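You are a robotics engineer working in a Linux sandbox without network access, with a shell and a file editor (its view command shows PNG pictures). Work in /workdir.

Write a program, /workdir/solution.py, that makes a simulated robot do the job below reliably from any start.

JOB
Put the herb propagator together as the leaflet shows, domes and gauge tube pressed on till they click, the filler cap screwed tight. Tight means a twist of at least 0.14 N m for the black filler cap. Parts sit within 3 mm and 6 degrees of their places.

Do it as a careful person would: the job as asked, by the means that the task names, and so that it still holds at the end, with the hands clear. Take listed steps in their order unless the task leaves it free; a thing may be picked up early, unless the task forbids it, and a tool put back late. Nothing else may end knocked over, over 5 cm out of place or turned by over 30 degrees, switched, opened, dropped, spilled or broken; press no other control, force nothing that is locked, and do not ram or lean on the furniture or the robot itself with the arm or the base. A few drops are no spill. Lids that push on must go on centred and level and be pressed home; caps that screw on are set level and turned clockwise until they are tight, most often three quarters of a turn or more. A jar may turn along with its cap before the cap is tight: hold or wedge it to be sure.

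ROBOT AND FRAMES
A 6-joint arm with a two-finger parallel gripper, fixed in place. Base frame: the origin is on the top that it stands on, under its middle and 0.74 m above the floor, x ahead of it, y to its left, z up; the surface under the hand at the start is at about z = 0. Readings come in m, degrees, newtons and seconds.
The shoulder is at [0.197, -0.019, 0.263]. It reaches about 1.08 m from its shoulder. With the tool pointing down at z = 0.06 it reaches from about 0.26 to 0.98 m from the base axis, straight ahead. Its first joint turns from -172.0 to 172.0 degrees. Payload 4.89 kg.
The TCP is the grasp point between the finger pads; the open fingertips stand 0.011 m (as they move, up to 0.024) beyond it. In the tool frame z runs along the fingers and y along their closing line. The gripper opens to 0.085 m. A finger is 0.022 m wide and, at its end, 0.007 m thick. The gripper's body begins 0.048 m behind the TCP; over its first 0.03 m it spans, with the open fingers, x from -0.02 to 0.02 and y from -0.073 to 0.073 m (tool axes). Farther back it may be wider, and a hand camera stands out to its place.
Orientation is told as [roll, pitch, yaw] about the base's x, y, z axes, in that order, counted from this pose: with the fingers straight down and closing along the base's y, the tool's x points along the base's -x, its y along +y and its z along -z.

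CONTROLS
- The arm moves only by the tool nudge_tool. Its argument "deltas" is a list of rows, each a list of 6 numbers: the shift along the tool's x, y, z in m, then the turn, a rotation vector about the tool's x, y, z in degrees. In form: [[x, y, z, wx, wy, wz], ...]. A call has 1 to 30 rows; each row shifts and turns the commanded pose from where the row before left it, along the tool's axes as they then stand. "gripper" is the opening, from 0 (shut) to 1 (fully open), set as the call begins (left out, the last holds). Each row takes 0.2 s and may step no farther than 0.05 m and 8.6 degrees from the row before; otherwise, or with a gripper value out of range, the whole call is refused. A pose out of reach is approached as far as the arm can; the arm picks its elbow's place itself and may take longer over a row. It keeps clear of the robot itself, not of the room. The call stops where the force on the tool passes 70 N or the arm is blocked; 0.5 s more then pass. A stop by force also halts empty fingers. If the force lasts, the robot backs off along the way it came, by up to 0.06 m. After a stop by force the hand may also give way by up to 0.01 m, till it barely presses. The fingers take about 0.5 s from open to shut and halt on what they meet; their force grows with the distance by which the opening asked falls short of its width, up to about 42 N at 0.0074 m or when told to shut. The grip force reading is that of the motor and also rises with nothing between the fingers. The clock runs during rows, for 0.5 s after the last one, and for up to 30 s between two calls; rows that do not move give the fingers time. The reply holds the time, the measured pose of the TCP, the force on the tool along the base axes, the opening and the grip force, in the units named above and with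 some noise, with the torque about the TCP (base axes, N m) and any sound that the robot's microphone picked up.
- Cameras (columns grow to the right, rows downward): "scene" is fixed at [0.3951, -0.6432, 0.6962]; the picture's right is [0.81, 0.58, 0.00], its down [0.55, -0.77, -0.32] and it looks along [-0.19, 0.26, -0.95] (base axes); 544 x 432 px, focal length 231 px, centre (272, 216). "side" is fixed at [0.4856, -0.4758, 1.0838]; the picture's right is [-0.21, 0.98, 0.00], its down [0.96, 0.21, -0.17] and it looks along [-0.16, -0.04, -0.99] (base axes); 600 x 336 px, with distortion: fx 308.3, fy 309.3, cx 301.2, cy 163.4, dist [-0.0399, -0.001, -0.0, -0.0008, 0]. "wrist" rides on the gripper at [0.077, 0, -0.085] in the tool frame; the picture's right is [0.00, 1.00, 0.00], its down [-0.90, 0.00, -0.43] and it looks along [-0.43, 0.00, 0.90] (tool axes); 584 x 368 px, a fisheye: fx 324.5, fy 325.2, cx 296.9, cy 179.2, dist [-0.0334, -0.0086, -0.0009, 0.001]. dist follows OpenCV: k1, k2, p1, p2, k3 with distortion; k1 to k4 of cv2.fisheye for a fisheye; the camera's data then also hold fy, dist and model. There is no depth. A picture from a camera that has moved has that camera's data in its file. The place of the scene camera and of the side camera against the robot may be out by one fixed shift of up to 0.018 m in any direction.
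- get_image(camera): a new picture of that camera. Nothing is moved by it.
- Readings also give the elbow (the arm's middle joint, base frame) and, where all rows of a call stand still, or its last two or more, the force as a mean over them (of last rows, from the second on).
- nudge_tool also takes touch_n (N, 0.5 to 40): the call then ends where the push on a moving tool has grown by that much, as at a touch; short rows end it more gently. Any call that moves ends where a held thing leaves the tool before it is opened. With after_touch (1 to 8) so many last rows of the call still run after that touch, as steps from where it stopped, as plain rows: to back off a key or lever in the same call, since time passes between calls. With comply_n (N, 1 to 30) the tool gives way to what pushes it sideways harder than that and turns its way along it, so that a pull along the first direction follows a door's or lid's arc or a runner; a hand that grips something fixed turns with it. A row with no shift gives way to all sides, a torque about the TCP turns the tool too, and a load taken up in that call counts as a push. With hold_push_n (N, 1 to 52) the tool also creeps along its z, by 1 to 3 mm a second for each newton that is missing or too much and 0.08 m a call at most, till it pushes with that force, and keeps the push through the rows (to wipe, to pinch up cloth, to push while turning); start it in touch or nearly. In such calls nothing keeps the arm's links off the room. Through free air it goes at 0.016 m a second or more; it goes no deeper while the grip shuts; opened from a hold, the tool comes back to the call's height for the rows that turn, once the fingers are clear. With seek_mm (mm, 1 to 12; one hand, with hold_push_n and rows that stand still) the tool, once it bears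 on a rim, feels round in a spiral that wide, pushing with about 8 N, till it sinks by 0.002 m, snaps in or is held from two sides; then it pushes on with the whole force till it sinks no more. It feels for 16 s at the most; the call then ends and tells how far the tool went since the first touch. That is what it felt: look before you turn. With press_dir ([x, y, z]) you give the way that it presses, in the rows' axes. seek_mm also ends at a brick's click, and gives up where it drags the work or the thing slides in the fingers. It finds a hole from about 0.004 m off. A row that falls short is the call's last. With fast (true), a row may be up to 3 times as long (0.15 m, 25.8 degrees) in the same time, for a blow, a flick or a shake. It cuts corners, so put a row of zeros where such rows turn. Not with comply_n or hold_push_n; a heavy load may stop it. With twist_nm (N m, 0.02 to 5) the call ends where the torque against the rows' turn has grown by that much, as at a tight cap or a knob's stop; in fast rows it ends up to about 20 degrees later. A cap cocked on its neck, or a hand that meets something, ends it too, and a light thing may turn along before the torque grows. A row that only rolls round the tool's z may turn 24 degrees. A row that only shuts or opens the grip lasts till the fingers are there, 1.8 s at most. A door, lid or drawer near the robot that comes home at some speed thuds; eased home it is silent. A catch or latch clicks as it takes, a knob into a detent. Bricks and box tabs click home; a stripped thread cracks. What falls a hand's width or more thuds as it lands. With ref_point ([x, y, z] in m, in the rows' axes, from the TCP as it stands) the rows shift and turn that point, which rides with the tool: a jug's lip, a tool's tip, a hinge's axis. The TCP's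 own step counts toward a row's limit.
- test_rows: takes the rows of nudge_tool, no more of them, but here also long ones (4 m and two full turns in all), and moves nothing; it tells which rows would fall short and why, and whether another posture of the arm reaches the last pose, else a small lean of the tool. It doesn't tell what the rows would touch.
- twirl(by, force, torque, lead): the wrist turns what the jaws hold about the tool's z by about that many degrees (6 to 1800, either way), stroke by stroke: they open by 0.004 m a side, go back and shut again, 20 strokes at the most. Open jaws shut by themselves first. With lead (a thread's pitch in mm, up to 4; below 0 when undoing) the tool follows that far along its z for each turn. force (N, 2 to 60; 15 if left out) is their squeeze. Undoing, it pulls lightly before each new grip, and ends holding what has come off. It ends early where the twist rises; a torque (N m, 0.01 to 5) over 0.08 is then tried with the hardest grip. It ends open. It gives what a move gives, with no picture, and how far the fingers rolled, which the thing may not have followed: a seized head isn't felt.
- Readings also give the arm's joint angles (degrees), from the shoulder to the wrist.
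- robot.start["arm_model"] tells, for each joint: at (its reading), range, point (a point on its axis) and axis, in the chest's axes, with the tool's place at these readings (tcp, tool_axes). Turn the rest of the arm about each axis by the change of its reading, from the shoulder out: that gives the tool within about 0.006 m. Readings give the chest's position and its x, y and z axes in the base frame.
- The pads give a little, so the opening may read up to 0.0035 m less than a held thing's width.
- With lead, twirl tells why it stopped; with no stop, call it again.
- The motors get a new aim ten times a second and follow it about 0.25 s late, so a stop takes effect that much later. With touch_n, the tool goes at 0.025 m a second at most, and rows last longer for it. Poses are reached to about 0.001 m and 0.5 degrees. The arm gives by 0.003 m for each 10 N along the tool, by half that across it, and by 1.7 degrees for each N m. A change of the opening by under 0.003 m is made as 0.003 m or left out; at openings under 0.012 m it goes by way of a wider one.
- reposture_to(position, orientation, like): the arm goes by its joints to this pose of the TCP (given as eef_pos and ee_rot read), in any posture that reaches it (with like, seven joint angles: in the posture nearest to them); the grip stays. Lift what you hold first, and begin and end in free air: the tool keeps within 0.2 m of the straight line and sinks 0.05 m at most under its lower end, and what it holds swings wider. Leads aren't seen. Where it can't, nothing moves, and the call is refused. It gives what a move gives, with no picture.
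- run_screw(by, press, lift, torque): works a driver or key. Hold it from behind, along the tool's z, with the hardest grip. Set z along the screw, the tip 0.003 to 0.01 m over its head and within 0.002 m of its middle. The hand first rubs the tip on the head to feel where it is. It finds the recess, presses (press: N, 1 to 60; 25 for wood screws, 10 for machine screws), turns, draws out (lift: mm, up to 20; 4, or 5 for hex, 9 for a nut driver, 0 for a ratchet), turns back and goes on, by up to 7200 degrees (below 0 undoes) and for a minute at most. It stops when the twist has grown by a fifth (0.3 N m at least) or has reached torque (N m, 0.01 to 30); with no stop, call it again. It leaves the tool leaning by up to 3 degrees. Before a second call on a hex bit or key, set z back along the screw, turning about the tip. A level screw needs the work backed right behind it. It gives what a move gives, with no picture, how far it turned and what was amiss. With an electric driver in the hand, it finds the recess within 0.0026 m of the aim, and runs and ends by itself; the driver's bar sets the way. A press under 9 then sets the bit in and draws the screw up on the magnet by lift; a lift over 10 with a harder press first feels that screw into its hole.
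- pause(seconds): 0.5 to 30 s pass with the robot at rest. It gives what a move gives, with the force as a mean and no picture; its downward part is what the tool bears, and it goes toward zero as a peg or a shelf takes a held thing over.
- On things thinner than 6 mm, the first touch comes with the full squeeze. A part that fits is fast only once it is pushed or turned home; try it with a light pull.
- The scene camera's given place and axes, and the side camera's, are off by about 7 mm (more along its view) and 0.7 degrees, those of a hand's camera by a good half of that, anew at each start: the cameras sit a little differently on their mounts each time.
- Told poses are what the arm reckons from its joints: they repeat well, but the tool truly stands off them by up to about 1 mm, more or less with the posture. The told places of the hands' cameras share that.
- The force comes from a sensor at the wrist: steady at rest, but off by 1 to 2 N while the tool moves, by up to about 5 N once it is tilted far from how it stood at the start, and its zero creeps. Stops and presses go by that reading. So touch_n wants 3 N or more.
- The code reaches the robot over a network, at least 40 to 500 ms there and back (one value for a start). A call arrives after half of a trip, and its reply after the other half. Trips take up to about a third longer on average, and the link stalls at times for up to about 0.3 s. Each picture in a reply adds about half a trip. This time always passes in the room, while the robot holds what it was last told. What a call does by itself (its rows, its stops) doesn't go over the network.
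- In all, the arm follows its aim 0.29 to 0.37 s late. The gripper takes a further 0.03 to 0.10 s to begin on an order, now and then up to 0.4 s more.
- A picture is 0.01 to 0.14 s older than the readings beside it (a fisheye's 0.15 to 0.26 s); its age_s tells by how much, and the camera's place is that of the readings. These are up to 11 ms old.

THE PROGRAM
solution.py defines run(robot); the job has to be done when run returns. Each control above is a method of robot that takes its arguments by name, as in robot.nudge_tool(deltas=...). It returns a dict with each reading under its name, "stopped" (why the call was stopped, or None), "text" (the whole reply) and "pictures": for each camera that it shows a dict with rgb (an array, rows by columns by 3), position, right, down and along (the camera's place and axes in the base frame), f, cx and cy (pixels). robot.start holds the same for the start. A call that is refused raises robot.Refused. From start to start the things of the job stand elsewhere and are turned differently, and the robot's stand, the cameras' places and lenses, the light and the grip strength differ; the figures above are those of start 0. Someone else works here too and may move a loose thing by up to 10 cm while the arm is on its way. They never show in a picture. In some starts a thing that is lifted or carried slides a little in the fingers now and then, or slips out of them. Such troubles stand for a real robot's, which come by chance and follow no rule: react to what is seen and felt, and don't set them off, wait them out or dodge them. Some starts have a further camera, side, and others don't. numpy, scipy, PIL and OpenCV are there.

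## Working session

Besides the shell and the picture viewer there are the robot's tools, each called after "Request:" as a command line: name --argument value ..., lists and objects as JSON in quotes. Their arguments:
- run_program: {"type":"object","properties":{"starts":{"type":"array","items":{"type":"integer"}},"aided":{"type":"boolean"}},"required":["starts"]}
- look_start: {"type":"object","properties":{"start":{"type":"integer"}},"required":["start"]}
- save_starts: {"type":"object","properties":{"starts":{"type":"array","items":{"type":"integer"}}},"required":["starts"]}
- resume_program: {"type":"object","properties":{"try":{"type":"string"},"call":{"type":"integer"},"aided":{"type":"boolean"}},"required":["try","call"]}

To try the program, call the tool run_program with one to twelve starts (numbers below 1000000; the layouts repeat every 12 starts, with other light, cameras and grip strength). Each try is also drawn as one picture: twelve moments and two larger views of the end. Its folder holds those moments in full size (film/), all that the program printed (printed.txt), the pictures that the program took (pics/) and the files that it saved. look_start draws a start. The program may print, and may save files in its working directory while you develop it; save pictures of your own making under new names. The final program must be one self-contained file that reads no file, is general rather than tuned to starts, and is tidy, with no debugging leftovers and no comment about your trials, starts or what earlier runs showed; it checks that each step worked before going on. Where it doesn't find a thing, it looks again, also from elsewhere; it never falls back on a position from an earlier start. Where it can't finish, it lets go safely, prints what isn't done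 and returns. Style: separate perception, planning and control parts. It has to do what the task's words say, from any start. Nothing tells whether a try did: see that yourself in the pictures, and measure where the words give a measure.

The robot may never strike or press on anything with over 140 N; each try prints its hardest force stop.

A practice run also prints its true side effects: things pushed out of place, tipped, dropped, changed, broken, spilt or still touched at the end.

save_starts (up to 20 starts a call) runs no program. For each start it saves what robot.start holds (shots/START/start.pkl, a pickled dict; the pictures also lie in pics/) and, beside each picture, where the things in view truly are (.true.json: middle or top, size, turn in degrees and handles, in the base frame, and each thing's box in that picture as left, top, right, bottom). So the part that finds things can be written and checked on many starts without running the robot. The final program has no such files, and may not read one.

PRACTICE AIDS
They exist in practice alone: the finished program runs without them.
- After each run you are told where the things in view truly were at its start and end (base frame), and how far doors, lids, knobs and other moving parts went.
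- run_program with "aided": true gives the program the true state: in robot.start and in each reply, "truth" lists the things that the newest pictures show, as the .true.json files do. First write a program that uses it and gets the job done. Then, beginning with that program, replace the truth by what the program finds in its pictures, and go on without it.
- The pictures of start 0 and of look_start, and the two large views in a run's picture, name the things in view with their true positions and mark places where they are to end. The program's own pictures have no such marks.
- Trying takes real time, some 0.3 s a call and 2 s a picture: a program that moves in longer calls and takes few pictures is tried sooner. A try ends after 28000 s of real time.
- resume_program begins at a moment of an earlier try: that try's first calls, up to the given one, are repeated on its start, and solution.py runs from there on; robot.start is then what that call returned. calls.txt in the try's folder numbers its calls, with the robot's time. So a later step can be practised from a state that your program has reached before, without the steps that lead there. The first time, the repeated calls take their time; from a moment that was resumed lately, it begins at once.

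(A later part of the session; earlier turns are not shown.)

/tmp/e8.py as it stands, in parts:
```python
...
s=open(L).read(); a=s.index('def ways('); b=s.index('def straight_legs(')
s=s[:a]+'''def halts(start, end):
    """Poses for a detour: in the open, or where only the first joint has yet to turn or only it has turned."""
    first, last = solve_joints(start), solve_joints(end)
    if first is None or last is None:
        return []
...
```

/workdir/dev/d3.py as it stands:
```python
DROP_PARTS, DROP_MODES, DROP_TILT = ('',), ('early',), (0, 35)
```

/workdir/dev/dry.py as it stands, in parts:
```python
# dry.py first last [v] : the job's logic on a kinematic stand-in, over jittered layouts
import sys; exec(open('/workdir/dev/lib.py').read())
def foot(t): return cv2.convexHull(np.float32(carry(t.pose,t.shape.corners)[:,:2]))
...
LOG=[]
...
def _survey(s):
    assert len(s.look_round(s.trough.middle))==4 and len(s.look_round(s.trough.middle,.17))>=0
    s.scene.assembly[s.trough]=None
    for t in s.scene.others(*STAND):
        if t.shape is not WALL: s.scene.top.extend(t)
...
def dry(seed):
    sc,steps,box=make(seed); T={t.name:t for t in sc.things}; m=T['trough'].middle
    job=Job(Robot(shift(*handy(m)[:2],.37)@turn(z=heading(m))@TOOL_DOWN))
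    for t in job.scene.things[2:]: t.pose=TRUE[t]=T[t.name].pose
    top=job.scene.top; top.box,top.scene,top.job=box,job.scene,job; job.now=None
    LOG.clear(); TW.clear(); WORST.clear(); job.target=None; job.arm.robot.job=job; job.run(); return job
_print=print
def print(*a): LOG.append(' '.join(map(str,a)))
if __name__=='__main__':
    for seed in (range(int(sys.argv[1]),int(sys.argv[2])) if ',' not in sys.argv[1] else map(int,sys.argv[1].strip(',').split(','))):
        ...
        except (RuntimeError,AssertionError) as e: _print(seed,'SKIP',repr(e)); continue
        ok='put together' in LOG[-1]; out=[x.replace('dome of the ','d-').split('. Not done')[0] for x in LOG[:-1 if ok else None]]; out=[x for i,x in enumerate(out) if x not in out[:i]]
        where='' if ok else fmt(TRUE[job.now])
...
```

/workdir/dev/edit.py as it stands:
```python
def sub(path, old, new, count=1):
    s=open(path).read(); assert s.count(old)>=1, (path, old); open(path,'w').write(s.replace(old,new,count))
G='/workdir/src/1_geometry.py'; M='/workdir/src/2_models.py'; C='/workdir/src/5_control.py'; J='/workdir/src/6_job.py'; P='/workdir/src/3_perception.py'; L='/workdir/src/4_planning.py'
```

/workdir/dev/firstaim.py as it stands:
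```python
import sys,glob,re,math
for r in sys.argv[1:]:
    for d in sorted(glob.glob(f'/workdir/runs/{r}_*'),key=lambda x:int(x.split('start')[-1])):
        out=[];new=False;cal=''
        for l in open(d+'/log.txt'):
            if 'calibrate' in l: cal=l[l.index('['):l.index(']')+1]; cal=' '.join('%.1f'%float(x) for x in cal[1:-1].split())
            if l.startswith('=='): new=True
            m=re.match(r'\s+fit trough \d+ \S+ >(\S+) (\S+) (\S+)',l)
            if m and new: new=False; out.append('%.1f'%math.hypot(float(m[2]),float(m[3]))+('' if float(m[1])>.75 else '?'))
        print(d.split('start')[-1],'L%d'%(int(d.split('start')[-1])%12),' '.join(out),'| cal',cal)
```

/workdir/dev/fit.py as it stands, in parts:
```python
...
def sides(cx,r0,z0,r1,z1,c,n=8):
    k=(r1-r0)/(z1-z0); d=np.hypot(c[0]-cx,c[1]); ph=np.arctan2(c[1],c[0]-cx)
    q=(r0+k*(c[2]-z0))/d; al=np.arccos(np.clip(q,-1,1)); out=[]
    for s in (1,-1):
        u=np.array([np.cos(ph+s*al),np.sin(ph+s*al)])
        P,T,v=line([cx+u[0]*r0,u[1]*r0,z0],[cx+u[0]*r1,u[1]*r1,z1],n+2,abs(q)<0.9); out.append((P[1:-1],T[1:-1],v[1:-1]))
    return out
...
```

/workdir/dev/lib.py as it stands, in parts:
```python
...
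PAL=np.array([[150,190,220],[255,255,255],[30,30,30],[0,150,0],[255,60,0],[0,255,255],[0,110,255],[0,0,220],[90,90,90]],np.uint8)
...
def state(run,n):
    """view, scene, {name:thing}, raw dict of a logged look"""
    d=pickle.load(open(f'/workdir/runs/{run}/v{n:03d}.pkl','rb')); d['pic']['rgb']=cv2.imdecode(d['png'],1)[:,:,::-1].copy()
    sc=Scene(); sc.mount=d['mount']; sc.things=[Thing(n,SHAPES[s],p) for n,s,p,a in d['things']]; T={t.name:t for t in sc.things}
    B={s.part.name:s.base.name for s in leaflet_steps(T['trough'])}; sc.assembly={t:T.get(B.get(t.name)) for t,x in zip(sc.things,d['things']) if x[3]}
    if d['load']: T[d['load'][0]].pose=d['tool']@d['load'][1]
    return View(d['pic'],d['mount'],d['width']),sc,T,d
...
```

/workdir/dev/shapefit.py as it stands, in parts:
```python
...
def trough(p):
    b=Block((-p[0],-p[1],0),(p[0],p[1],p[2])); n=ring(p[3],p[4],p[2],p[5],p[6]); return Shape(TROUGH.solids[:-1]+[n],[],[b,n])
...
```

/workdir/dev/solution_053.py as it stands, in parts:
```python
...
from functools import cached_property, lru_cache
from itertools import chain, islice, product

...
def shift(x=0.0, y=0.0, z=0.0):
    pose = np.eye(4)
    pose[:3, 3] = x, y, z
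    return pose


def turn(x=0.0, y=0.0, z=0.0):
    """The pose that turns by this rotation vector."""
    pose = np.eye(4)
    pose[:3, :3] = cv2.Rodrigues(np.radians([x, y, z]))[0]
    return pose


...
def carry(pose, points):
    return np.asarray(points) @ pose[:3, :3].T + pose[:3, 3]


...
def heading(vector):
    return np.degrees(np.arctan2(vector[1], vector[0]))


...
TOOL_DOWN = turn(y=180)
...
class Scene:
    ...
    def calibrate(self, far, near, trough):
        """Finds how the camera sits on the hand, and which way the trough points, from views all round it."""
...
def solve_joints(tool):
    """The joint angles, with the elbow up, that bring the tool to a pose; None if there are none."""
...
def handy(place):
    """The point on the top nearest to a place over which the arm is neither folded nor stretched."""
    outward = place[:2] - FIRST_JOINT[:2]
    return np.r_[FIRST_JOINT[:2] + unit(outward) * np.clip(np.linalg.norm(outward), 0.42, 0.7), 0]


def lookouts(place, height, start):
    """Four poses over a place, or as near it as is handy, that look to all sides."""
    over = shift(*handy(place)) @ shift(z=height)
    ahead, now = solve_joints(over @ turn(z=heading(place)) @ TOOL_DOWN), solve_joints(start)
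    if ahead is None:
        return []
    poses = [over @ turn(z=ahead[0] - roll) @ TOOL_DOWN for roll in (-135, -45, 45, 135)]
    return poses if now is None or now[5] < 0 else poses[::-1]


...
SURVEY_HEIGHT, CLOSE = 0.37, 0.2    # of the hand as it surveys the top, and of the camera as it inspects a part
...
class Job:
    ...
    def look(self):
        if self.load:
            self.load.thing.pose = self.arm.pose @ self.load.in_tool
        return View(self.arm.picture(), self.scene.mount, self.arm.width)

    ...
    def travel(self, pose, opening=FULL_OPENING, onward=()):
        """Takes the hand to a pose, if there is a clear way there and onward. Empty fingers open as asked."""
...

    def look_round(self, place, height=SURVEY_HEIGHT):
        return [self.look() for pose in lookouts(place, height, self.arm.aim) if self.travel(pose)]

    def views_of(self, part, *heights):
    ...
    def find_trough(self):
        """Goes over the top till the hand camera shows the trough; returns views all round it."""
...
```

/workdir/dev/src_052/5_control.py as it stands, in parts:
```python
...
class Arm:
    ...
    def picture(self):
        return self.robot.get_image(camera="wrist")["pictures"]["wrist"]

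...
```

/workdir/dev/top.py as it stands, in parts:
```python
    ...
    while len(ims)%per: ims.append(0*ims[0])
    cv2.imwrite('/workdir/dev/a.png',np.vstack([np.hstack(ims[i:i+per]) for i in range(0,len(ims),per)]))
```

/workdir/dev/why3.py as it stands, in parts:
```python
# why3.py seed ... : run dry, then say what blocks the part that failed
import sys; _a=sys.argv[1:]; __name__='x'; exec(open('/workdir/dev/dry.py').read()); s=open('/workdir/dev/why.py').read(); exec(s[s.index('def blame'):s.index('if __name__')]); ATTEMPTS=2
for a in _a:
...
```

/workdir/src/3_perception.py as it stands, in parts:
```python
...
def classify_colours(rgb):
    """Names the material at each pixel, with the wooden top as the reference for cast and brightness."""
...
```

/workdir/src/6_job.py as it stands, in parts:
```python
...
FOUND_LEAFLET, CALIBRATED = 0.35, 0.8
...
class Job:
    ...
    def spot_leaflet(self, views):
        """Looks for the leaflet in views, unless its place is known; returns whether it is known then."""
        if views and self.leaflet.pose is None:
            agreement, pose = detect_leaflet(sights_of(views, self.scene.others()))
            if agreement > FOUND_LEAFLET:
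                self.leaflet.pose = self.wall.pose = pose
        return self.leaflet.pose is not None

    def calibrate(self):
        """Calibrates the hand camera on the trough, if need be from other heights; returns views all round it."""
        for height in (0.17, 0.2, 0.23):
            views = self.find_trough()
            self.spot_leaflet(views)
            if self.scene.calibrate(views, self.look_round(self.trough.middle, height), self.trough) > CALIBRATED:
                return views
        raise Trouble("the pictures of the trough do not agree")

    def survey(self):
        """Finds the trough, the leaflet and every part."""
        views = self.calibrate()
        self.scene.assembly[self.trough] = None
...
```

```bash
cd /workdir; PYTHONPATH=dev python3 - <<'E'
from edit import *
sub(G,"from itertools import chain, islice, product","from itertools import chain, cycle, islice, product")
sub(L,'''def lookouts(place, height, start):
    """Four poses over a place, or as near it as is handy, that look to all sides."""
    over = shift(*handy(place)) @ shift(z=height)
    ahead, now = solve_joints(over @ turn(z=heading(place)) @ TOOL_DOWN), solve_joints(start)
    if ahead is None:
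        return []
    poses = [over @ turn(z=ahead[0] - roll) @ TOOL_DOWN for roll in (-135, -45, 45, 135)]
    return poses if now is None or now[5] < 0 else poses[::-1]
''','''def lookouts(places, height, start):
    """Four poses that look to all sides, over these places in turn or as near them as is handy."""
    now, rolls = solve_joints(start), (-135, -45, 45, 135)
    for place, roll in zip(cycle(places), rolls if now is None or now[5] < 0 else rolls[::-1]):
        over = shift(*handy(place)) @ shift(z=height)
        ahead = solve_joints(over @ turn(z=heading(place)) @ TOOL_DOWN)
        if ahead is not None:
            yield over @ turn(z=ahead[0] - roll) @ TOOL_DOWN
''')
sub(J,'''    def look_round(self, place, height=SURVEY_HEIGHT):
        return [self.look() for pose in lookouts(place, height, self.arm.aim) if self.travel(pose)]
''','''    def look_round(self, *places, height=SURVEY_HEIGHT):
        return [self.look() for pose in lookouts(places, height, self.arm.aim) if self.travel(pose)]
''')
sub(J,'''        """Calibrates the hand camera on the trough, if need be from other heights; returns views all round it."""
        for height in (0.17, 0.2, 0.23):
            views = self.find_trough()
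            self.spot_leaflet(views)
            if self.scene.calibrate(views, self.look_round(self.trough.middle, height), self.trough) > CALIBRATED:
                return views
''','''        """Calibrates the hand camera on the trough, if need be from other heights; returns views all round it.

        The near views are from over both its ends: from one place, a turned camera looks like a turned trough.
        """
        for height in (0.17, 0.2, 0.23):
            views = self.find_trough()
            self.spot_leaflet(views)
            ends = carry(self.trough.pose, [(0.12, 0, 0), (-0.12, 0, 0)])
            if self.scene.calibrate(views, self.look_round(*ends, height=height), self.trough) > CALIBRATED:
                return views
''')
sub('/workdir/dev/dry.py',"len(s.look_round(s.trough.middle,.17))>=0","len(s.look_round(*carry(s.trough.pose,[(.12,0,0),(-.12,0,0)]),height=.17))==4")
E
grep -n "look_round\|lookouts" src/*.py dev/debug.py dev/d3.py dev/drop.py | cut -c1-150
cat > dev/drycal.py <<'E'
import sys; sys.argv=sys.argv[:1]; src=open('/workdir/dev/dry.py').read().split("if __name__")[0]; exec(src)
Job.install=lambda s,st:None
bad=0
for seed in range(240):
    try: dry(seed)
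    except (RuntimeError,AssertionError) as e: _print(seed,repr(e)); continue
    if WORST or 'put together' not in LOG[-1]: _print(seed,LOG,WORST)
E
time AUDIT=1 OMP_NUM_THREADS=1 python3 dev/drycal.py; dev/build.sh debug
```

```text
src/4_planning.py:482:def lookouts(places, height, start):
src/6_job.py:53:    def look_round(self, *places, height=SURVEY_HEIGHT):
src/6_job.py:54:        return [self.look() for pose in lookouts(places, height, self.arm.aim) if self.travel(pose)]
src/6_job.py:85:            views = self.look_round(place)
src/6_job.py:91:                return views if is_near else self.look_round(self.trough.middle) or views
src/6_job.py:111:            if self.scene.calibrate(views, self.look_round(*ends, height=height), self.trough) > CALIBRATED:
src/6_job.py:123:                views = self.look_round(station)
src/6_job.py:193:            if self.spot(self.look_round(station), part) and self.pin_down(part, 0.13):
src/6_job.py:385:            self.scene.search_assembly(self.look_round(self.trough.middle))
real	2m10.751s
user	2m7.904s
sys	0m0.077s
```

Request:
run_program --starts '[132,133,134,135,136,137,138,139,140,141,142,143]'

```text
start 132: the program ran to its end; ended at 710 s after 382 calls; force stops 0; side effects: none; picture: runs/054_start132/film.png
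truly, at the start (base frame, m): green herb trough middle [0.265, -0.516, 0.035], turned 87.0 degrees; felt wick bar middle [0.228, -0.814, 0.009], turned 167.0 degrees; red float middle [0.124, -0.383, 0.034], turned 24.0 degrees; cream pot deck middle [0.117, -0.559, 0.01], turned 90.0 degrees; orange basil pot middle [0.008, -0.771, 0.033], turned 15.0 degrees; yellow thyme pot middle [0.285, -0.979, 0.033], turned 28.0 degrees; blue mint pot middle [0.462, -0.504, 0.033], turned -136.0 degrees; clear dome middle [0.195, -0.145, 0.031], turned 65.0 degrees; clear dome middle [0.455, -0.356, 0.031], turned -132.0 degrees; clear dome middle [0.262, -0.253, 0.031], turned -21.0 degrees; clear gauge tube middle [0.156, -0.321, 0.013], turned 154.0 degrees; black filler cap middle [0.32, -0.159, 0.008], turned 34.0 degrees; herb propagator leaflet middle [-0.065, -0.505, 0.133], turned 92.0 degrees
truly, at the end (base frame, m): green herb trough middle [0.264, -0.516, 0.035], turned 87.0 degrees; felt wick bar middle [0.265, -0.517, 0.015], turned 87.0 degrees; red float middle [0.271, -0.381, 0.04], turned 37.0 degrees; cream pot deck middle [0.266, -0.489, 0.056], turned 87.0 degrees; orange basil pot middle [0.26, -0.59, 0.058], turned -40.0 degrees; yellow thyme pot middle [0.264, -0.518, 0.058], turned 24.0 degrees; blue mint pot middle [0.268, -0.446, 0.058], turned -155.0 degrees; clear dome middle [0.268, -0.446, 0.103], turned 32.0 degrees; clear dome middle [0.26, -0.59, 0.103], turned -150.0 degrees; clear dome middle [0.264, -0.518, 0.103], turned -24.0 degrees; clear gauge tube middle [0.271, -0.382, 0.076], turned 55.0 degrees; black filler cap middle [0.257, -0.656, 0.065], turned -159.0 degrees; herb propagator leaflet middle [-0.065, -0.505, 0.133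], turned 92.0 degrees
wick bar: it is not seen where it was
The propagator is put together.

start 133: the program ran to its end; ended at 905 s after 499 calls; force stops 0; side effects: none; picture: runs/054_start133/film.png
truly, at the start (base frame, m): green herb trough middle [0.569, -0.219, 0.035], turned 179.0 degrees; felt wick bar middle [0.874, -0.411, 0.009], turned -84.0 degrees; red float middle [0.247, -0.036, 0.034], turned 143.0 degrees; cream pot deck middle [0.594, -0.361, 0.01], turned -9.0 degrees; orange basil pot middle [0.736, 0.019, 0.033], turned 166.0 degrees; yellow thyme pot middle [0.583, -0.036, 0.033], turned 55.0 degrees; blue mint pot middle [0.808, -0.243, 0.033], turned -23.0 degrees; clear dome middle [0.303, -0.215, 0.031], turned 91.0 degrees; clear dome middle [0.204, -0.202, 0.031], turned -34.0 degrees; clear dome middle [0.176, -0.371, 0.031], turned 80.0 degrees; clear gauge tube middle [0.342, -0.333, 0.013], turned -75.0 degrees; black filler cap middle [0.328, -0.137, 0.008], turned -74.0 degrees
truly, at the end (base frame, m): green herb trough middle [0.569, -0.219, 0.035], turned 179.0 degrees; felt wick bar middle [0.57, -0.218, 0.015], turned -1.0 degrees; red float middle [0.435, -0.216, 0.04], turned -157.0 degrees; cream pot deck middle [0.542, -0.219, 0.056], turned 179.0 degrees; orange basil pot middle [0.643, -0.221, 0.058], turned 150.0 degrees; yellow thyme pot middle [0.571, -0.22, 0.058], turned 39.0 degrees; blue mint pot middle [0.498, -0.219, 0.058], turned -39.0 degrees; clear dome middle [0.643, -0.221, 0.103], turned 120.0 degrees; clear dome middle [0.571, -0.22, 0.103], turned -46.0 degrees; clear dome middle [0.498, -0.219, 0.103], turned -59.0 degrees; clear gauge tube middle [0.435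, -0.217, 0.076], turned 118.0 degrees; black filler cap middle [0.709, -0.221, 0.065], turned 136.0 degrees; herb propagator leaflet middle [0.52, -0.563, 0.133], turned -180.0 degrees
dome of the yellow pot: the arm stopped on its way (stopped in row 9: the held thing left the tool; the commanded pose is now the measured one)
dome of the blue pot: the arm stopped on its way (stopped in row 12: the held thing left the tool; the commanded pose is now the measured one)
The propagator is put together.

start 134: the program ran to its end; ended at 2706 s after 1807 calls; force stops 0; side effects: none; picture: runs/054_start134/film.png
truly, at the start (base frame, m): green herb trough middle [0.145, 0.555, 0.035], turned 88.0 degrees; felt wick bar middle [-0.041, 0.275, 0.009], turned 102.0 degrees; red float middle [0.093, 0.773, 0.034], turned 158.0 degrees; cream pot deck middle [0.006, 0.531, 0.01], turned 80.0 degrees; orange basil pot middle [0.183, 0.298, 0.033], turned 104.0 degrees; yellow thyme pot middle [0.247, 0.161, 0.033], turned -100.0 degrees; blue mint pot middle [0.314, 0.408, 0.033], turned 93.0 degrees; clear dome middle [0.012, 0.804, 0.031], turned 168.0 degrees; clear dome middle [0.248, 0.696, 0.031], turned 177.0 degrees; clear dome middle [0.3, 0.601, 0.031], turned 100.0 degrees; clear gauge tube middle [0.092, 0.945, 0.013], turned -1.0 degrees; black filler cap middle [0.277, 0.777, 0.008], turned -114.0 degrees; herb propagator leaflet middle [-0.211, 0.619, 0.133], turned 91.0 degrees
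truly, at the end (base frame, m): green herb trough middle [0.145, 0.555, 0.035], turned 88.0 degrees; felt wick bar middle [0.144, 0.555, 0.015], turned 88.0 degrees; red float middle [0.148, 0.689, 0.04], turned 170.0 degrees; cream pot deck middle [0.146, 0.583, 0.056], turned 89.0 degrees; orange basil pot middle [0.183, 0.298, 0.033], turned 104.0 degrees; yellow thyme pot middle [0.247, 0.161, 0.033], turned -100.0 degrees; blue mint pot middle [0.314, 0.408, 0.033], turned 93.0 degrees; clear dome middle [0.012, 0.804, 0.031], turned 168.0 degrees; clear dome middle [0.248, 0.696, 0.031], turned 177.0 degrees; clear dome middle [0.3, 0.601, 0.031], turned 100.0 degrees; clear gauge tube middle [0.092, 0.945, 0.013], turned -1.0 degrees; black filler cap middle [0.277, 0.777, 0.008], turned -114.0 degrees; herb propagator leaflet middle [-0.211, 0.619, 0.133], turned 91.0 degrees
gauge tube: it is not to be seen
gauge tube: it is not to be seen
gauge tube: it is not to be seen
gauge tube: it is not to be seen
gauge tube: it is not to be seen
gauge tube: it is not to be seen
gauge tube: it is not to be seen
gauge tube: it is not to be seen
gauge tube: it is not to be seen
gauge tube: it is not to be seen
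Stopped: the gauge tube could not be fitted. Not done: gauge tube, filler cap, orange pot, yellow pot, blue pot, dome of the orange pot, dome of the yellow pot, dome of the blue pot.

start 135: the program ran to its end; ended at 878 s after 407 calls; force stops 0; side effects: none; picture: runs/054_start135/film.png
truly, at the start (base frame, m): green herb trough middle [0.395, -0.462, 0.035], turned 172.0 degrees; felt wick bar middle [0.276, -0.853, 0.009], turned -163.0 degrees; red float middle [0.342, -0.167, 0.034], turned -95.0 degrees; cream pot deck middle [0.133, -0.387, 0.01], turned -83.0 degrees; orange basil pot middle [0.154, -0.707, 0.033], turned -4.0 degrees; yellow thyme pot middle [0.376, -0.715, 0.033], turned -101.0 degrees; blue mint pot middle [0.311, -0.604, 0.033], turned 123.0 degrees; clear dome middle [0.3, -0.073, 0.031], turned 144.0 degrees; clear dome middle [0.482, -0.321, 0.031], turned -126.0 degrees; clear dome middle [0.382, -0.306, 0.031], turned 120.0 degrees; clear gauge tube middle [0.283, -0.183, 0.013], turned -6.0 degrees; black filler cap middle [0.244, -0.323, 0.008], turned 35.0 degrees
truly, at the end (base frame, m): green herb trough middle [0.395, -0.462, 0.035], turned 172.0 degrees; felt wick bar middle [0.395, -0.461, 0.015], turned -8.0 degrees; red float middle [0.261, -0.443, 0.04], turned -133.0 degrees; cream pot deck middle [0.368, -0.459, 0.056], turned 172.0 degrees; orange basil pot middle [0.468, -0.473, 0.058], turned 3.0 degrees; yellow thyme pot middle [0.397, -0.462, 0.058], turned -94.0 degrees; blue mint pot middle [0.325, -0.454, 0.058], turned 130.0 degrees; clear dome middle [0.325, -0.454, 0.103], turned 106.0 degrees; clear dome middle [0.397, -0.462, 0.103], turned -149.0 degrees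; clear dome middle [0.468, -0.473, 0.103], turned 112.0 degrees; clear gauge tube middle [0.262, -0.444, 0.076], turned 86.0 degrees; black filler cap middle [0.534, -0.48, 0.065], turned -122.0 degrees; herb propagator leaflet middle [-0.064, -0.47, 0.133], turned 90.0 degrees
orange pot: the arm stopped on its way (stopped in row 6: the held thing left the tool; the commanded pose is now the measured one)
The propagator is put together.

start 136: the program ran to its end; ended at 717 s after 397 calls; force stops 0; side effects: none; picture: runs/054_start136/film.png
truly, at the start (base frame, m): green herb trough middle [0.551, -0.137, 0.035], turned -179.0 degrees; felt wick bar middle [0.86, -0.349, 0.009], turned 143.0 degrees; red float middle [0.282, -0.131, 0.034], turned -116.0 degrees; cream pot deck middle [0.521, -0.258, 0.01], turned 179.0 degrees; orange basil pot middle [0.787, -0.177, 0.033], turned 57.0 degrees; yellow thyme pot middle [0.934, -0.074, 0.033], turned -123.0 degrees; blue mint pot middle [0.642, 0.07, 0.033], turned -4.0 degrees; clear dome middle [0.355, 0.049, 0.031], turned -123.0 degrees; clear dome middle [0.075, -0.251, 0.031], turned 74.0 degrees; clear dome middle [0.571, -0.026, 0.031], turned -86.0 degrees; clear gauge tube middle [0.162, -0.142, 0.013], turned 97.0 degrees; black filler cap middle [0.229, -0.025, 0.008], turned 28.0 degrees; herb propagator leaflet middle [0.515, -0.437, 0.133], turned 175.0 degrees
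truly, at the end (base frame, m): green herb trough middle [0.551, -0.137, 0.035], turned -179.0 degrees; felt wick bar middle [0.551, -0.138, 0.015], turned -179.0 degrees; red float middle [0.417, -0.139, 0.04], turned -70.0 degrees; cream pot deck middle [0.523, -0.138, 0.056], turned -179.0 degrees; orange basil pot middle [0.624, -0.136, 0.058], turned 59.0 degrees; yellow thyme pot middle [0.551, -0.137, 0.058], turned -137.0 degrees; blue mint pot middle [0.479, -0.138, 0.058], turned -33.0 degrees; clear dome middle [0.551, -0.137, 0.103], turned -138.0 degrees; clear dome middle [0.479, -0.138, 0.103], turned 105.0 degrees; clear dome middle [0.624, -0.136, 0.103], turned -100.0 degrees; clear gauge tube middle [0.416, -0.139, 0.076], turned 16.0 degrees; black filler cap middle [0.691, -0.135, 0.065], turned -136.0 degrees; herb propagator leaflet middle [0.515, -0.437, 0.133], turned 175.0 degrees
The propagator is put together.

start 137: the program ran to its end; ended at 743 s after 388 calls; force stops 0; side effects: none; picture: runs/054_start137/film.png
truly, at the start (base frame, m): green herb trough middle [0.4, -0.625, 0.035], turned 148.0 degrees; felt wick bar middle [0.058, -0.869, 0.009], turned 38.0 degrees; red float middle [0.348, -0.427, 0.034], turned -82.0 degrees; cream pot deck middle [0.127, -0.522, 0.01], turned -103.0 degrees; orange basil pot middle [0.347, -0.818, 0.033], turned -28.0 degrees; yellow thyme pot middle [0.459, -0.928, 0.033], turned 46.0 degrees; blue mint pot middle [0.247, -0.879, 0.033], turned -38.0 degrees; clear dome middle [0.146, -0.289, 0.031], turned -43.0 degrees; clear dome middle [0.446, -0.415, 0.031], turned -172.0 degrees; clear dome middle [0.429, -0.326, 0.031], turned 107.0 degrees; clear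 gauge tube middle [0.49, -0.135, 0.013], turned 23.0 degrees; black filler cap middle [0.237, -0.404, 0.008], turned -18.0 degrees; herb propagator leaflet middle [-0.063, -0.483, 0.133], turned 89.0 degrees
truly, at the end (base frame, m): green herb trough middle [0.4, -0.625, 0.035], turned 148.0 degrees; felt wick bar middle [0.4, -0.625, 0.015], turned 148.0 degrees; red float middle [0.285, -0.553, 0.04], turned -37.0 degrees; cream pot deck middle [0.375, -0.611, 0.056], turned 148.0 degrees; orange basil pot middle [0.461, -0.665, 0.058], turned -15.0 degrees; yellow thyme pot middle [0.4, -0.627, 0.058], turned 44.0 degrees; blue mint pot middle [0.339, -0.588, 0.058], turned -25.0 degrees; clear dome middle [0.339, -0.588, 0.103], turned -16.0 degrees; clear dome middle [0.461, -0.665, 0.103], turned -175.0 degrees; clear dome middle [0.4, -0.627, 0.103], turned 89.0 degrees; clear gauge tube middle [0.285, -0.554, 0.076], turned -68.0 degrees; black filler cap middle [0.518, -0.699, 0.065], turned 163.0 degrees; herb propagator leaflet middle [-0.063, -0.483, 0.133], turned 89.0 degrees
filler cap: it is not seen where it was
The propagator is put together.

start 138: the program ran to its end; ended at 814 s after 371 calls; force stops 0; side effects: none; picture: runs/054_start138/film.png
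truly, at the start (base frame, m): green herb trough middle [0.548, -0.108, 0.035], turned -152.0 degrees; felt wick bar middle [0.778, -0.499, 0.009], turned 82.0 degrees; red float middle [0.3, -0.383, 0.034], turned -127.0 degrees; cream pot deck middle [0.572, -0.34, 0.01], turned -170.0 degrees; orange basil pot middle [0.921, -0.357, 0.033], turned 12.0 degrees; yellow thyme pot middle [0.778, -0.105, 0.033], turned 14.0 degrees; blue mint pot middle [0.897, -0.207, 0.033], turned 112.0 degrees; clear dome middle [0.284, -0.104, 0.031], turned 15.0 degrees; clear dome middle [0.24, -0.297, 0.031], turned -153.0 degrees; clear dome middle [0.142, -0.276, 0.031], turned -44.0 degrees; clear gauge tube middle [0.38, -0.301, 0.013], turned 74.0 degrees; black filler cap middle [0.201, -0.122, 0.008], turned -73.0 degrees; herb propagator leaflet middle [0.52, -0.564, 0.133], turned -180.0 degrees
truly, at the end (base frame, m): green herb trough middle [0.547, -0.108, 0.035], turned -152.0 degrees; felt wick bar middle [0.548, -0.108, 0.015], turned -152.0 degrees; red float middle [0.427, -0.17, 0.04], turned -115.0 degrees; cream pot deck middle [0.523, -0.121, 0.056], turned -152.0 degrees; orange basil pot middle [0.613, -0.074, 0.058], turned 24.0 degrees; yellow thyme pot middle [0.548, -0.108, 0.058], turned -3.0 degrees; blue mint pot middle [0.485, -0.141, 0.058], turned 113.0 degrees; clear dome middle [0.613, -0.074, 0.103], turned 27.0 degrees; clear dome middle [0.548, -0.108, 0.103], turned -110.0 degrees; clear dome middle [0.485, -0.141, 0.103], turned 29.0 degrees; clear gauge tube middle [0.429, -0.171, 0.076], turned 100.0 degrees; black filler cap middle [0.671, -0.043, 0.065], turned 136.0 degrees; herb propagator leaflet middle [0.52, -0.564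, 0.133], turned -180.0 degrees
blue pot: it is not seen where it was
The propagator is put together.

start 139: the program ran to its end; ended at 808 s after 425 calls; force stops 0; side effects: none; picture: runs/054_start139/film.png
truly, at the start (base frame, m): green herb trough middle [0.259, -0.523, 0.035], turned 91.0 degrees; felt wick bar middle [0.053, -0.847, 0.009], turned -61.0 degrees; red float middle [0.2, -0.296, 0.034], turned -106.0 degrees; cream pot deck middle [0.14, -0.52, 0.01], turned 90.0 degrees; orange basil pot middle [0.368, -0.585, 0.033], turned 84.0 degrees; yellow thyme pot middle [0.168, -0.86, 0.033], turned 111.0 degrees; blue mint pot middle [0.418, -0.852, 0.033], turned -3.0 degrees; clear dome middle [0.293, -0.247, 0.031], turned -136.0 degrees; clear dome middle [0.185, -0.171, 0.031], turned 118.0 degrees; clear dome middle [0.437, -0.393, 0.031], turned -146.0 degrees; clear gauge tube middle [0.524, -0.408, 0.013], turned -104.0 degrees; black filler cap middle [0.109, -0.306, 0.008], turned 169.0 degrees; herb propagator leaflet middle [-0.048, -0.51, 0.133], turned 96.0 degrees
truly, at the end (base frame, m): green herb trough middle [0.259, -0.523, 0.035], turned 91.0 degrees; felt wick bar middle [0.259, -0.523, 0.015], turned -89.0 degrees; red float middle [0.256, -0.387, 0.04], turned -105.0 degrees; cream pot deck middle [0.257, -0.495, 0.056], turned 91.0 degrees; orange basil pot middle [0.26, -0.597, 0.058], turned 26.0 degrees; yellow thyme pot middle [0.258, -0.525, 0.058], turned 112.0 degrees; blue mint pot middle [0.256, -0.452, 0.058], turned -17.0 degrees; clear dome middle [0.258, -0.525, 0.103], turned -150.0 degrees; clear dome middle [0.256, -0.452, 0.103], turned 61.0 degrees; clear dome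 middle [0.26, -0.597, 0.103], turned -171.0 degrees; clear gauge tube middle [0.255, -0.389, 0.076], turned -105.0 degrees; black filler cap middle [0.262, -0.663, 0.065], turned -7.0 degrees; herb propagator leaflet middle [-0.048, -0.51, 0.133], turned 96.0 degrees
The propagator is put together.

start 140: the program ran to its end; ended at 795 s after 452 calls; force stops 0; side effects: none; picture: runs/054_start140/film.png
truly, at the start (base frame, m): green herb trough middle [0.215, -0.536, 0.035], turned 136.0 degrees; felt wick bar middle [0.36, -0.844, 0.009], turned 98.0 degrees; red float middle [0.198, -0.279, 0.034], turned 39.0 degrees; cream pot deck middle [0.102, -0.605, 0.01], turned 129.0 degrees; orange basil pot middle [0.415, -0.456, 0.033], turned -106.0 degrees; yellow thyme pot middle [0.415, -0.723, 0.033], turned -28.0 degrees; blue mint pot middle [0.499, -0.606, 0.033], turned 159.0 degrees; clear dome middle [-0.142, -0.274, 0.031], turned -43.0 degrees; clear dome middle [0.038, -0.346, 0.031], turned -152.0 degrees; clear dome middle [0.296, -0.39, 0.031], turned -135.0 degrees; clear gauge tube middle [-0.053, -0.461, 0.013], turned -92.0 degrees; black filler cap middle [-0.047, -0.316, 0.008], turned 166.0 degrees
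truly, at the end (base frame, m): green herb trough middle [0.216, -0.536, 0.035], turned 136.0 degrees; felt wick bar middle [0.215, -0.535, 0.015], turned 136.0 degrees; red float middle [0.119, -0.442, 0.04], turned 86.0 degrees; cream pot deck middle [0.195, -0.517, 0.056], turned 136.0 degrees; orange basil pot middle [0.267, -0.586, 0.058], turned -135.0 degrees; yellow thyme pot middle [0.216, -0.537, 0.058], turned -34.0 degrees; blue mint pot middle [0.164, -0.488, 0.058], turned 131.0 degrees; clear dome middle [0.164, -0.488, 0.103], turned -12.0 degrees; clear dome middle [0.267, -0.586, 0.103], turned -151.0 degrees; clear dome middle [0.216, -0.537, 0.103], turned -148.0 degrees; clear gauge tube middle [0.118, -0.444, 0.076], turned -144.0 degrees; black filler cap middle [0.317, -0.632, 0.065], turned 93.0 degrees; herb propagator leaflet middle [-0.082, -0.678, 0.133], turned 132.0 degrees
yellow pot: it is not seen where it was
The propagator is put together.

start 141: the program ran to its end; ended at 755 s after 373 calls; force stops 0; side effects: none; picture: runs/054_start141/film.png
truly, at the start (base frame, m): green herb trough middle [0.284, -0.52, 0.035], turned 90.0 degrees; felt wick bar middle [0.048, -0.813, 0.009], turned -167.0 degrees; red float middle [0.173, -0.299, 0.034], turned -130.0 degrees; cream pot deck middle [0.163, -0.594, 0.01], turned 91.0 degrees; orange basil pot middle [0.425, -0.513, 0.033], turned 91.0 degrees; yellow thyme pot middle [0.439, -0.632, 0.033], turned -140.0 degrees; blue mint pot middle [0.287, -0.762, 0.033], turned -110.0 degrees; clear dome middle [0.423, -0.278, 0.031], turned 111.0 degrees; clear dome middle [0.142, -0.386, 0.031], turned -14.0 degrees; clear dome middle [0.402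, -0.382, 0.031], turned -104.0 degrees; clear gauge tube middle [0.256, -0.06, 0.013], turned 94.0 degrees; black filler cap middle [0.302, -0.227, 0.008], turned 175.0 degrees
truly, at the end (base frame, m): green herb trough middle [0.285, -0.52, 0.035], turned 90.0 degrees; felt wick bar middle [0.286, -0.52, 0.015], turned -90.0 degrees; red float middle [0.283, -0.385, 0.04], turned -128.0 degrees; cream pot deck middle [0.285, -0.492, 0.056], turned 90.0 degrees; orange basil pot middle [0.285, -0.593, 0.058], turned 76.0 degrees; yellow thyme pot middle [0.285, -0.52, 0.058], turned -140.0 degrees; blue mint pot middle [0.285, -0.449, 0.058], turned -94.0 degrees; clear dome middle [0.285, -0.449, 0.103], turned 95.0 degrees; clear dome middle [0.285, -0.52, 0.103], turned 15.0 degrees; clear dome middle [0.285, -0.593, 0.103], turned -119.0 degrees; clear gauge tube middle [0.285, -0.385, 0.076], turned 88.0 degrees; black filler cap middle [0.286, -0.66, 0.065], turned -18.0 degrees; herb propagator leaflet middle [-0.064, -0.52, 0.133], turned 90.0 degrees
blue pot: it is not seen where it was
The propagator is put together.

start 142: the program ran to its end; ended at 834 s after 420 calls; force stops 0; side effects: none; picture: runs/054_start142/film.png
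truly, at the start (base frame, m): green herb trough middle [0.385, -0.563, 0.035], turned 20.0 degrees; felt wick bar middle [0.154, -0.771, 0.009], turned 86.0 degrees; red float middle [0.242, -0.28, 0.034], turned -169.0 degrees; cream pot deck middle [0.143, -0.459, 0.01], turned 89.0 degrees; orange basil pot middle [0.282, -0.732, 0.033], turned 152.0 degrees; yellow thyme pot middle [0.32, -0.873, 0.033], turned 3.0 degrees; blue mint pot middle [0.41, -0.753, 0.033], turned -2.0 degrees; clear dome middle [0.199, -0.123, 0.031], turned -135.0 degrees; clear dome middle [0.437, -0.398, 0.031], turned -164.0 degrees; clear dome middle [0.413, -0.083, 0.031], turned 77.0 degrees; clear gauge tube middle [0.362, -0.288, 0.013], turned 179.0 degrees; black filler cap middle [0.288, -0.374, 0.008], turned -149.0 degrees
truly, at the end (base frame, m): green herb trough middle [0.385, -0.562, 0.035], turned 20.0 degrees; felt wick bar middle [0.384, -0.562, 0.015], turned 20.0 degrees; red float middle [0.511, -0.516, 0.04], turned -165.0 degrees; cream pot deck middle [0.413, -0.551, 0.056], turned 20.0 degrees; orange basil pot middle [0.317, -0.586, 0.058], turned 151.0 degrees; yellow thyme pot middle [0.386, -0.561, 0.058], turned 8.0 degrees; blue mint pot middle [0.454, -0.537, 0.058], turned 16.0 degrees; clear dome middle [0.386, -0.561, 0.103], turned -115.0 degrees; clear dome middle [0.317, -0.586, 0.103], turned 172.0 degrees; clear dome middle [0.454, -0.537, 0.103], turned 37.0 degrees; clear gauge tube middle [0.513, -0.515, 0.076], turned 112.0 degrees; black filler cap middle [0.254, -0.609, 0.065], turned 22.0 degrees
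blue pot: the arm stopped on its way (stopped in row 7: the held thing left the tool; the commanded pose is now the measured one)
blue pot: the arm stopped on its way (stopped in row 5: the held thing left the tool; the commanded pose is now the measured one)
The propagator is put together.

start 143: the program ran to its end; ended at 850 s after 393 calls; force stops 0; side effects: none; picture: runs/054_start143/film.png
truly, at the start (base frame, m): green herb trough middle [0.324, -0.514, 0.035], turned 91.0 degrees; felt wick bar middle [0.047, -0.821, 0.009], turned 180.0 degrees; red float middle [0.414, -0.26, 0.034], turned 14.0 degrees; cream pot deck middle [0.195, -0.532, 0.01], turned 97.0 degrees; orange basil pot middle [0.507, -0.641, 0.033], turned 24.0 degrees; yellow thyme pot middle [0.417, -0.827, 0.033], turned -127.0 degrees; blue mint pot middle [0.243, -0.76, 0.033], turned -128.0 degrees; clear dome middle [0.344, -0.223, 0.031], turned -3.0 degrees; clear dome middle [0.239, -0.294, 0.031], turned -88.0 degrees; clear dome middle [0.338, -0.133, 0.031], turned 143.0 degrees; clear gauge tube middle [0.178, -0.161, 0.013], turned 62.0 degrees; black filler cap middle [0.165, -0.282, 0.008], turned 48.0 degrees; herb propagator leaflet middle [-0.06, -0.471, 0.133], turned 92.0 degrees
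truly, at the end (base frame, m): green herb trough middle [0.324, -0.514, 0.035], turned 91.0 degrees; felt wick bar middle [0.323, -0.514, 0.015], turned -89.0 degrees; red float middle [0.321, -0.379, 0.04], turned -15.0 degrees; cream pot deck middle [0.323, -0.485, 0.056], turned 91.0 degrees; orange basil pot middle [0.325, -0.586, 0.058], turned 9.0 degrees; yellow thyme pot middle [0.323, -0.514, 0.058], turned -126.0 degrees; blue mint pot middle [0.322, -0.443, 0.058], turned -112.0 degrees; clear dome middle [0.323, -0.514, 0.103], turned -16.0 degrees; clear dome middle [0.325, -0.586, 0.103], turned -87.0 degrees; clear dome middle [0.322, -0.443, 0.103], turned 113.0 degrees; clear gauge tube middle [0.321, -0.378, 0.076], turned 106.0 degrees; black filler cap middle [0.326, -0.654, 0.065], turned -98.0 degrees; herb propagator leaflet middle [-0.06, -0.471, 0.133], turned 92.0 degrees
The propagator is put together.
```

```bash
cd /workdir; python3 dev/firstaim.py 054; grep -n -E "^==|gauge|calibrate|!!!" runs/054_start134/log.txt | head -30 | cut -c1-130; grep -E "look " runs/054_start134/log.txt | head -24 | awk '{printf "%s(%s %s %s %s) ",$2,$3,$4,$5,$7}'
```

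```text
132 L0 0.1 0.1 0.4 0.4 1.0 0.3 0.3 0.6 0.4 0.1 0.4 | cal 0.3 0.2 -7.5 -0.1 0.5 -0.1
133 L1 0.1 0.2 0.5 0.6 0.5 0.3 0.1 0.1 0.2 0.4 0.3 | cal -2.4 -2.5 -1.0 0.3 -0.1 -0.2
134 L2 0.1 0.1 0.4 | cal -0.8 3.5 4.4 -0.1 -0.1 -0.1
135 L3 0.3 0.5 0.1 0.3 0.1 0.5 0.2 0.1 0.1 0.1 0.3 | cal 1.1 2.3 -6.0 -0.2 -0.1 0.4
136 L4 0.1 0.4 0.4 0.4 0.1 0.5 0.3 0.2 0.4 0.0 0.4 | cal 2.8 0.9 -7.2 -0.5 0.5 0.2
137 L5 0.3 0.2 0.4 0.1 0.6 0.4 0.6 0.2 0.1 0.1 0.3 | cal -1.6 2.1 -2.6 -0.6 -0.2 -0.1
138 L6 0.2 0.3 0.2 0.7 0.4 0.9 0.2 0.1 0.1 0.2 0.1 | cal -5.6 1.2 4.5 -0.6 -0.1 -0.0
139 L7 0.0 0.1 0.3 0.4 0.4 0.1 0.2 0.1 0.4 0.2 0.4 | cal 0.9 1.3 -5.4 0.1 0.3 -0.2
140 L8 0.3 0.3 0.3 0.4 1.1 0.3 0.1 0.2 0.3 0.1 0.3 | cal -3.3 2.9 2.1 -0.0 0.4 0.8
141 L9 0.3 0.1 0.2 0.6 0.7 0.2 0.1 0.2 0.5 0.3 0.1 | cal 4.0 3.6 -2.2 -0.0 0.4 -0.4
142 L10 0.1 0.1 0.3 0.7 0.9 0.9 0.1 0.4 0.2 0.5 0.3 | cal 1.5 -5.3 -3.6 0.4 -0.5 0.2
143 L11 0.0 0.3 0.1 0.2 0.4 0.3 0.1 0.1 0.3 0.1 0.1 | cal -3.1 -0.3 -5.3 -0.2 0.1 -0.0
9:  calibrate 0.99 [-0.83  3.51  4.38 -0.15 -0.09 -0.07] (143.9 553.9 0.0 | h88.5 lean0.0) 
19:    search gauge tube 0.83 (110.7 927.4 12.3 | h140.9 lean90.0)  9.1s
77:== wick bar call 101
99:== float call 131
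102:    fit gauge tube 1 0.80/0.93 >0.80 0.1 0.5 0.0 
123:== pot deck call 154
145:== gauge tube call 183
147:    search gauge tube 0.27 (4.5 894.0 0.0 | h-0.0 lean0.0)  1.6s
149:    search gauge tube 0.27 (111.4 928.7 12.3 | h141.9 lean90.0)  0.5s
151:    search gauge tube 0.32 (111.1 929.2 12.3 | h142.5 lean90.0)  1.0s
153:    search gauge tube 0.42 (110.8 929.7 12.3 | h143.2 lean90.0)  0.4s
158:    search gauge tube 0.81 (110.2 927.6 12.3 | h140.2 lean90.0)  7.3s
160:    search gauge tube 0.39 (65.0 766.0 12.3 | h86.0 lean90.0)  1.3s
162:    search gauge tube 0.37 (65.5 813.6 12.3 | h-92.9 lean90.0)  0.4s
164:    search gauge tube 0.15 (112.2 929.9 12.3 | h143.9 lean90.0)  0.2s
166:    search gauge tube 0.19 (19.0 843.4 0.0 | h-0.0 lean0.0)  0.6s
170:    search gauge tube 0.40 (111.4 929.1 12.3 | h143.4 lean90.0)  0.7s
171:    askew gauge tube 3 0.31 (-61.1 994.0 37.2 | h86.3 lean87.8)  20.3s
176:    search gauge tube 0.47 (1101.5 144.5 12.3 | h-38.3 lean90.0)  5.4s
181:    search gauge tube 0.68 (111.2 929.1 12.3 | h143.0 lean90.0)  5.7s
183:    search gauge tube 0.37 (162.6 799.4 12.3 | h88.3 lean90.0)  1.0s
185:    search gauge tube 0.33 (65.9 789.7 0.0 | h-0.0 lean0.0)  0.3s
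187:    search gauge tube 0.14 (111.7 929.5 12.3 | h143.7 lean90.0)  0.3s
189:    search gauge tube 0.23 (0.1 848.2 0.0 | h-0.0 lean0.0)  0.6s
193:    search gauge tube 0.39 (111.4 929.0 12.3 | h143.3 lean90.0)  0.8s
194:    askew gauge tube 3 0.31 (-97.3 960.0 28.4 | h-92.4 lean86.5)  47.9s
235:    search gauge tube 0.00 None  0.0s
240:    search gauge tube 0.65 (111.6 929.1 12.3 | h142.3 lean90.0)  6.4s
242:    search gauge tube 0.35 (-63.0 972.6 12.3 | h-99.6 lean90.0)  1.1s
244:    search gauge tube 0.34 (111.3 929.3 12.3 | h142.4 lean90.0)  2.1s
1((151.9 548.6 370.0 h111.5) 2((151.8 548.6 370.1 h-158.6) 3((152.0 549.0 369.7 h-68.5) 4((151.8 549.0 369.9 h21.6) 5((144.9 669.8 169.9 h26.5) 6((145.5 429.7 170.1 h-74.1) 7((144.7 669.8 169.8 h-153.7) 8((145.1 429.4 170.3 h106.0) 9((473.8 553.7 370.2 h87.2) 10((473.6 553.8 370.1 h177.1) 11((473.5 553.9 370.1 h-93.1) 12((473.7 553.9 369.9 h-2.9) 13((-8.2 696.2 370.3 h39.7) 14((-8.0 696.2 370.2 h-50.5) 15((-8.1 696.1 370.0 h-140.6) 16((-8.1 696.3 369.8 h129.4) 17((345.4 307.0 370.8 h73.6) 18((345.3 307.2 370.7 h163.6) 19((345.9 306.9 370.6 h-106.5) 20((345.9 307.0 370.5 h-16.3) 21((-26.6 282.4 124.7 h29.9) 22((-40.3 272.9 68.0 h-77.8) 23((-41.7 273.0 33.1 h-77.8) 24((-41.6 274.5 32.2 h-78.3) 
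```

```bash
cd /workdir; sed -n 145,172p runs/054_start134/log.txt | grep look | cut -c1-70; cat > dev/lab.py <<'E'
# lab.py run n... : picture | labels -> dev/a.png
import sys; exec(open('/workdir/dev/lib.py').read())
rows=[]
for n in sys.argv[2:]:
    v,sc,T,d=state(sys.argv[1],int(n)); im=v.picture['rgb'][:,:,::-1].copy(); cv2.putText(im,n,(5,20),0,0.7,(0,0,255),2)
    rows.append(np.hstack([im,PAL[classify_colours(v.picture['rgb'])]]))
cv2.imwrite('/workdir/dev/a.png',np.vstack(rows))
E
n=$(sed -n 146p runs/054_start134/log.txt | awk '{print $2}'); python3 dev/lab.py 054_start134 $n $((n+1)) $((n+3))
```

```text
  look 42 (97.7 908.7 122.8 | h-159.9 lean18.9) call 185 t252 real321
  look 43 (21.2 823.9 229.0 | h-120.1 lean14.4) call 188 t256 real325
  look 44 (133.7 870.5 266.6 | h-59.9 lean0.2) call 191 t259 real328
  look 45 (126.9 881.9 149.1 | h-59.9 lean14.7) call 194 t262 real331
  look 46 (144.2 555.1 370.2 | h22.5 lean0.2) call 197 t266 real334
  look 47 (144.4 555.1 370.1 | h-67.3 lean0.0) call 200 t270 real336
  look 48 (144.4 555.1 370.0 | h-157.5 lean0.1) call 203 t274 real339
  look 49 (144.2 554.7 369.9 | h112.5 lean0.2) call 206 t278 real342
  look 50 (112.3 932.3 105.4 | h150.0 lean20.3) call 209 t286 real352
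  look 51 (62.7 896.1 206.7 | h-120.3 lean0.1) call 212 t291 real356
  look 52 (-73.3 849.9 289.0 | h-150.0 lean14.4) call 215 t294 real359
  look 53 (28.9 907.9 149.3 | h-150.0 lean14.3) call 218 t297 real362
  look 54 (62.6 895.2 207.6 | h-120.3 lean0.1) call 221 t300 real365
  look 55 (114.9 936.7 184.6 | h133.3 lean22.2) call 224 t304 real368
  look 56 (-55.6 921.5 223.2 | h140.1 lean27.6) call 227 t307 real370
  look 57 (473.8 554.9 370.6 | h86.9 lean0.0) call 230 t327 real398
```

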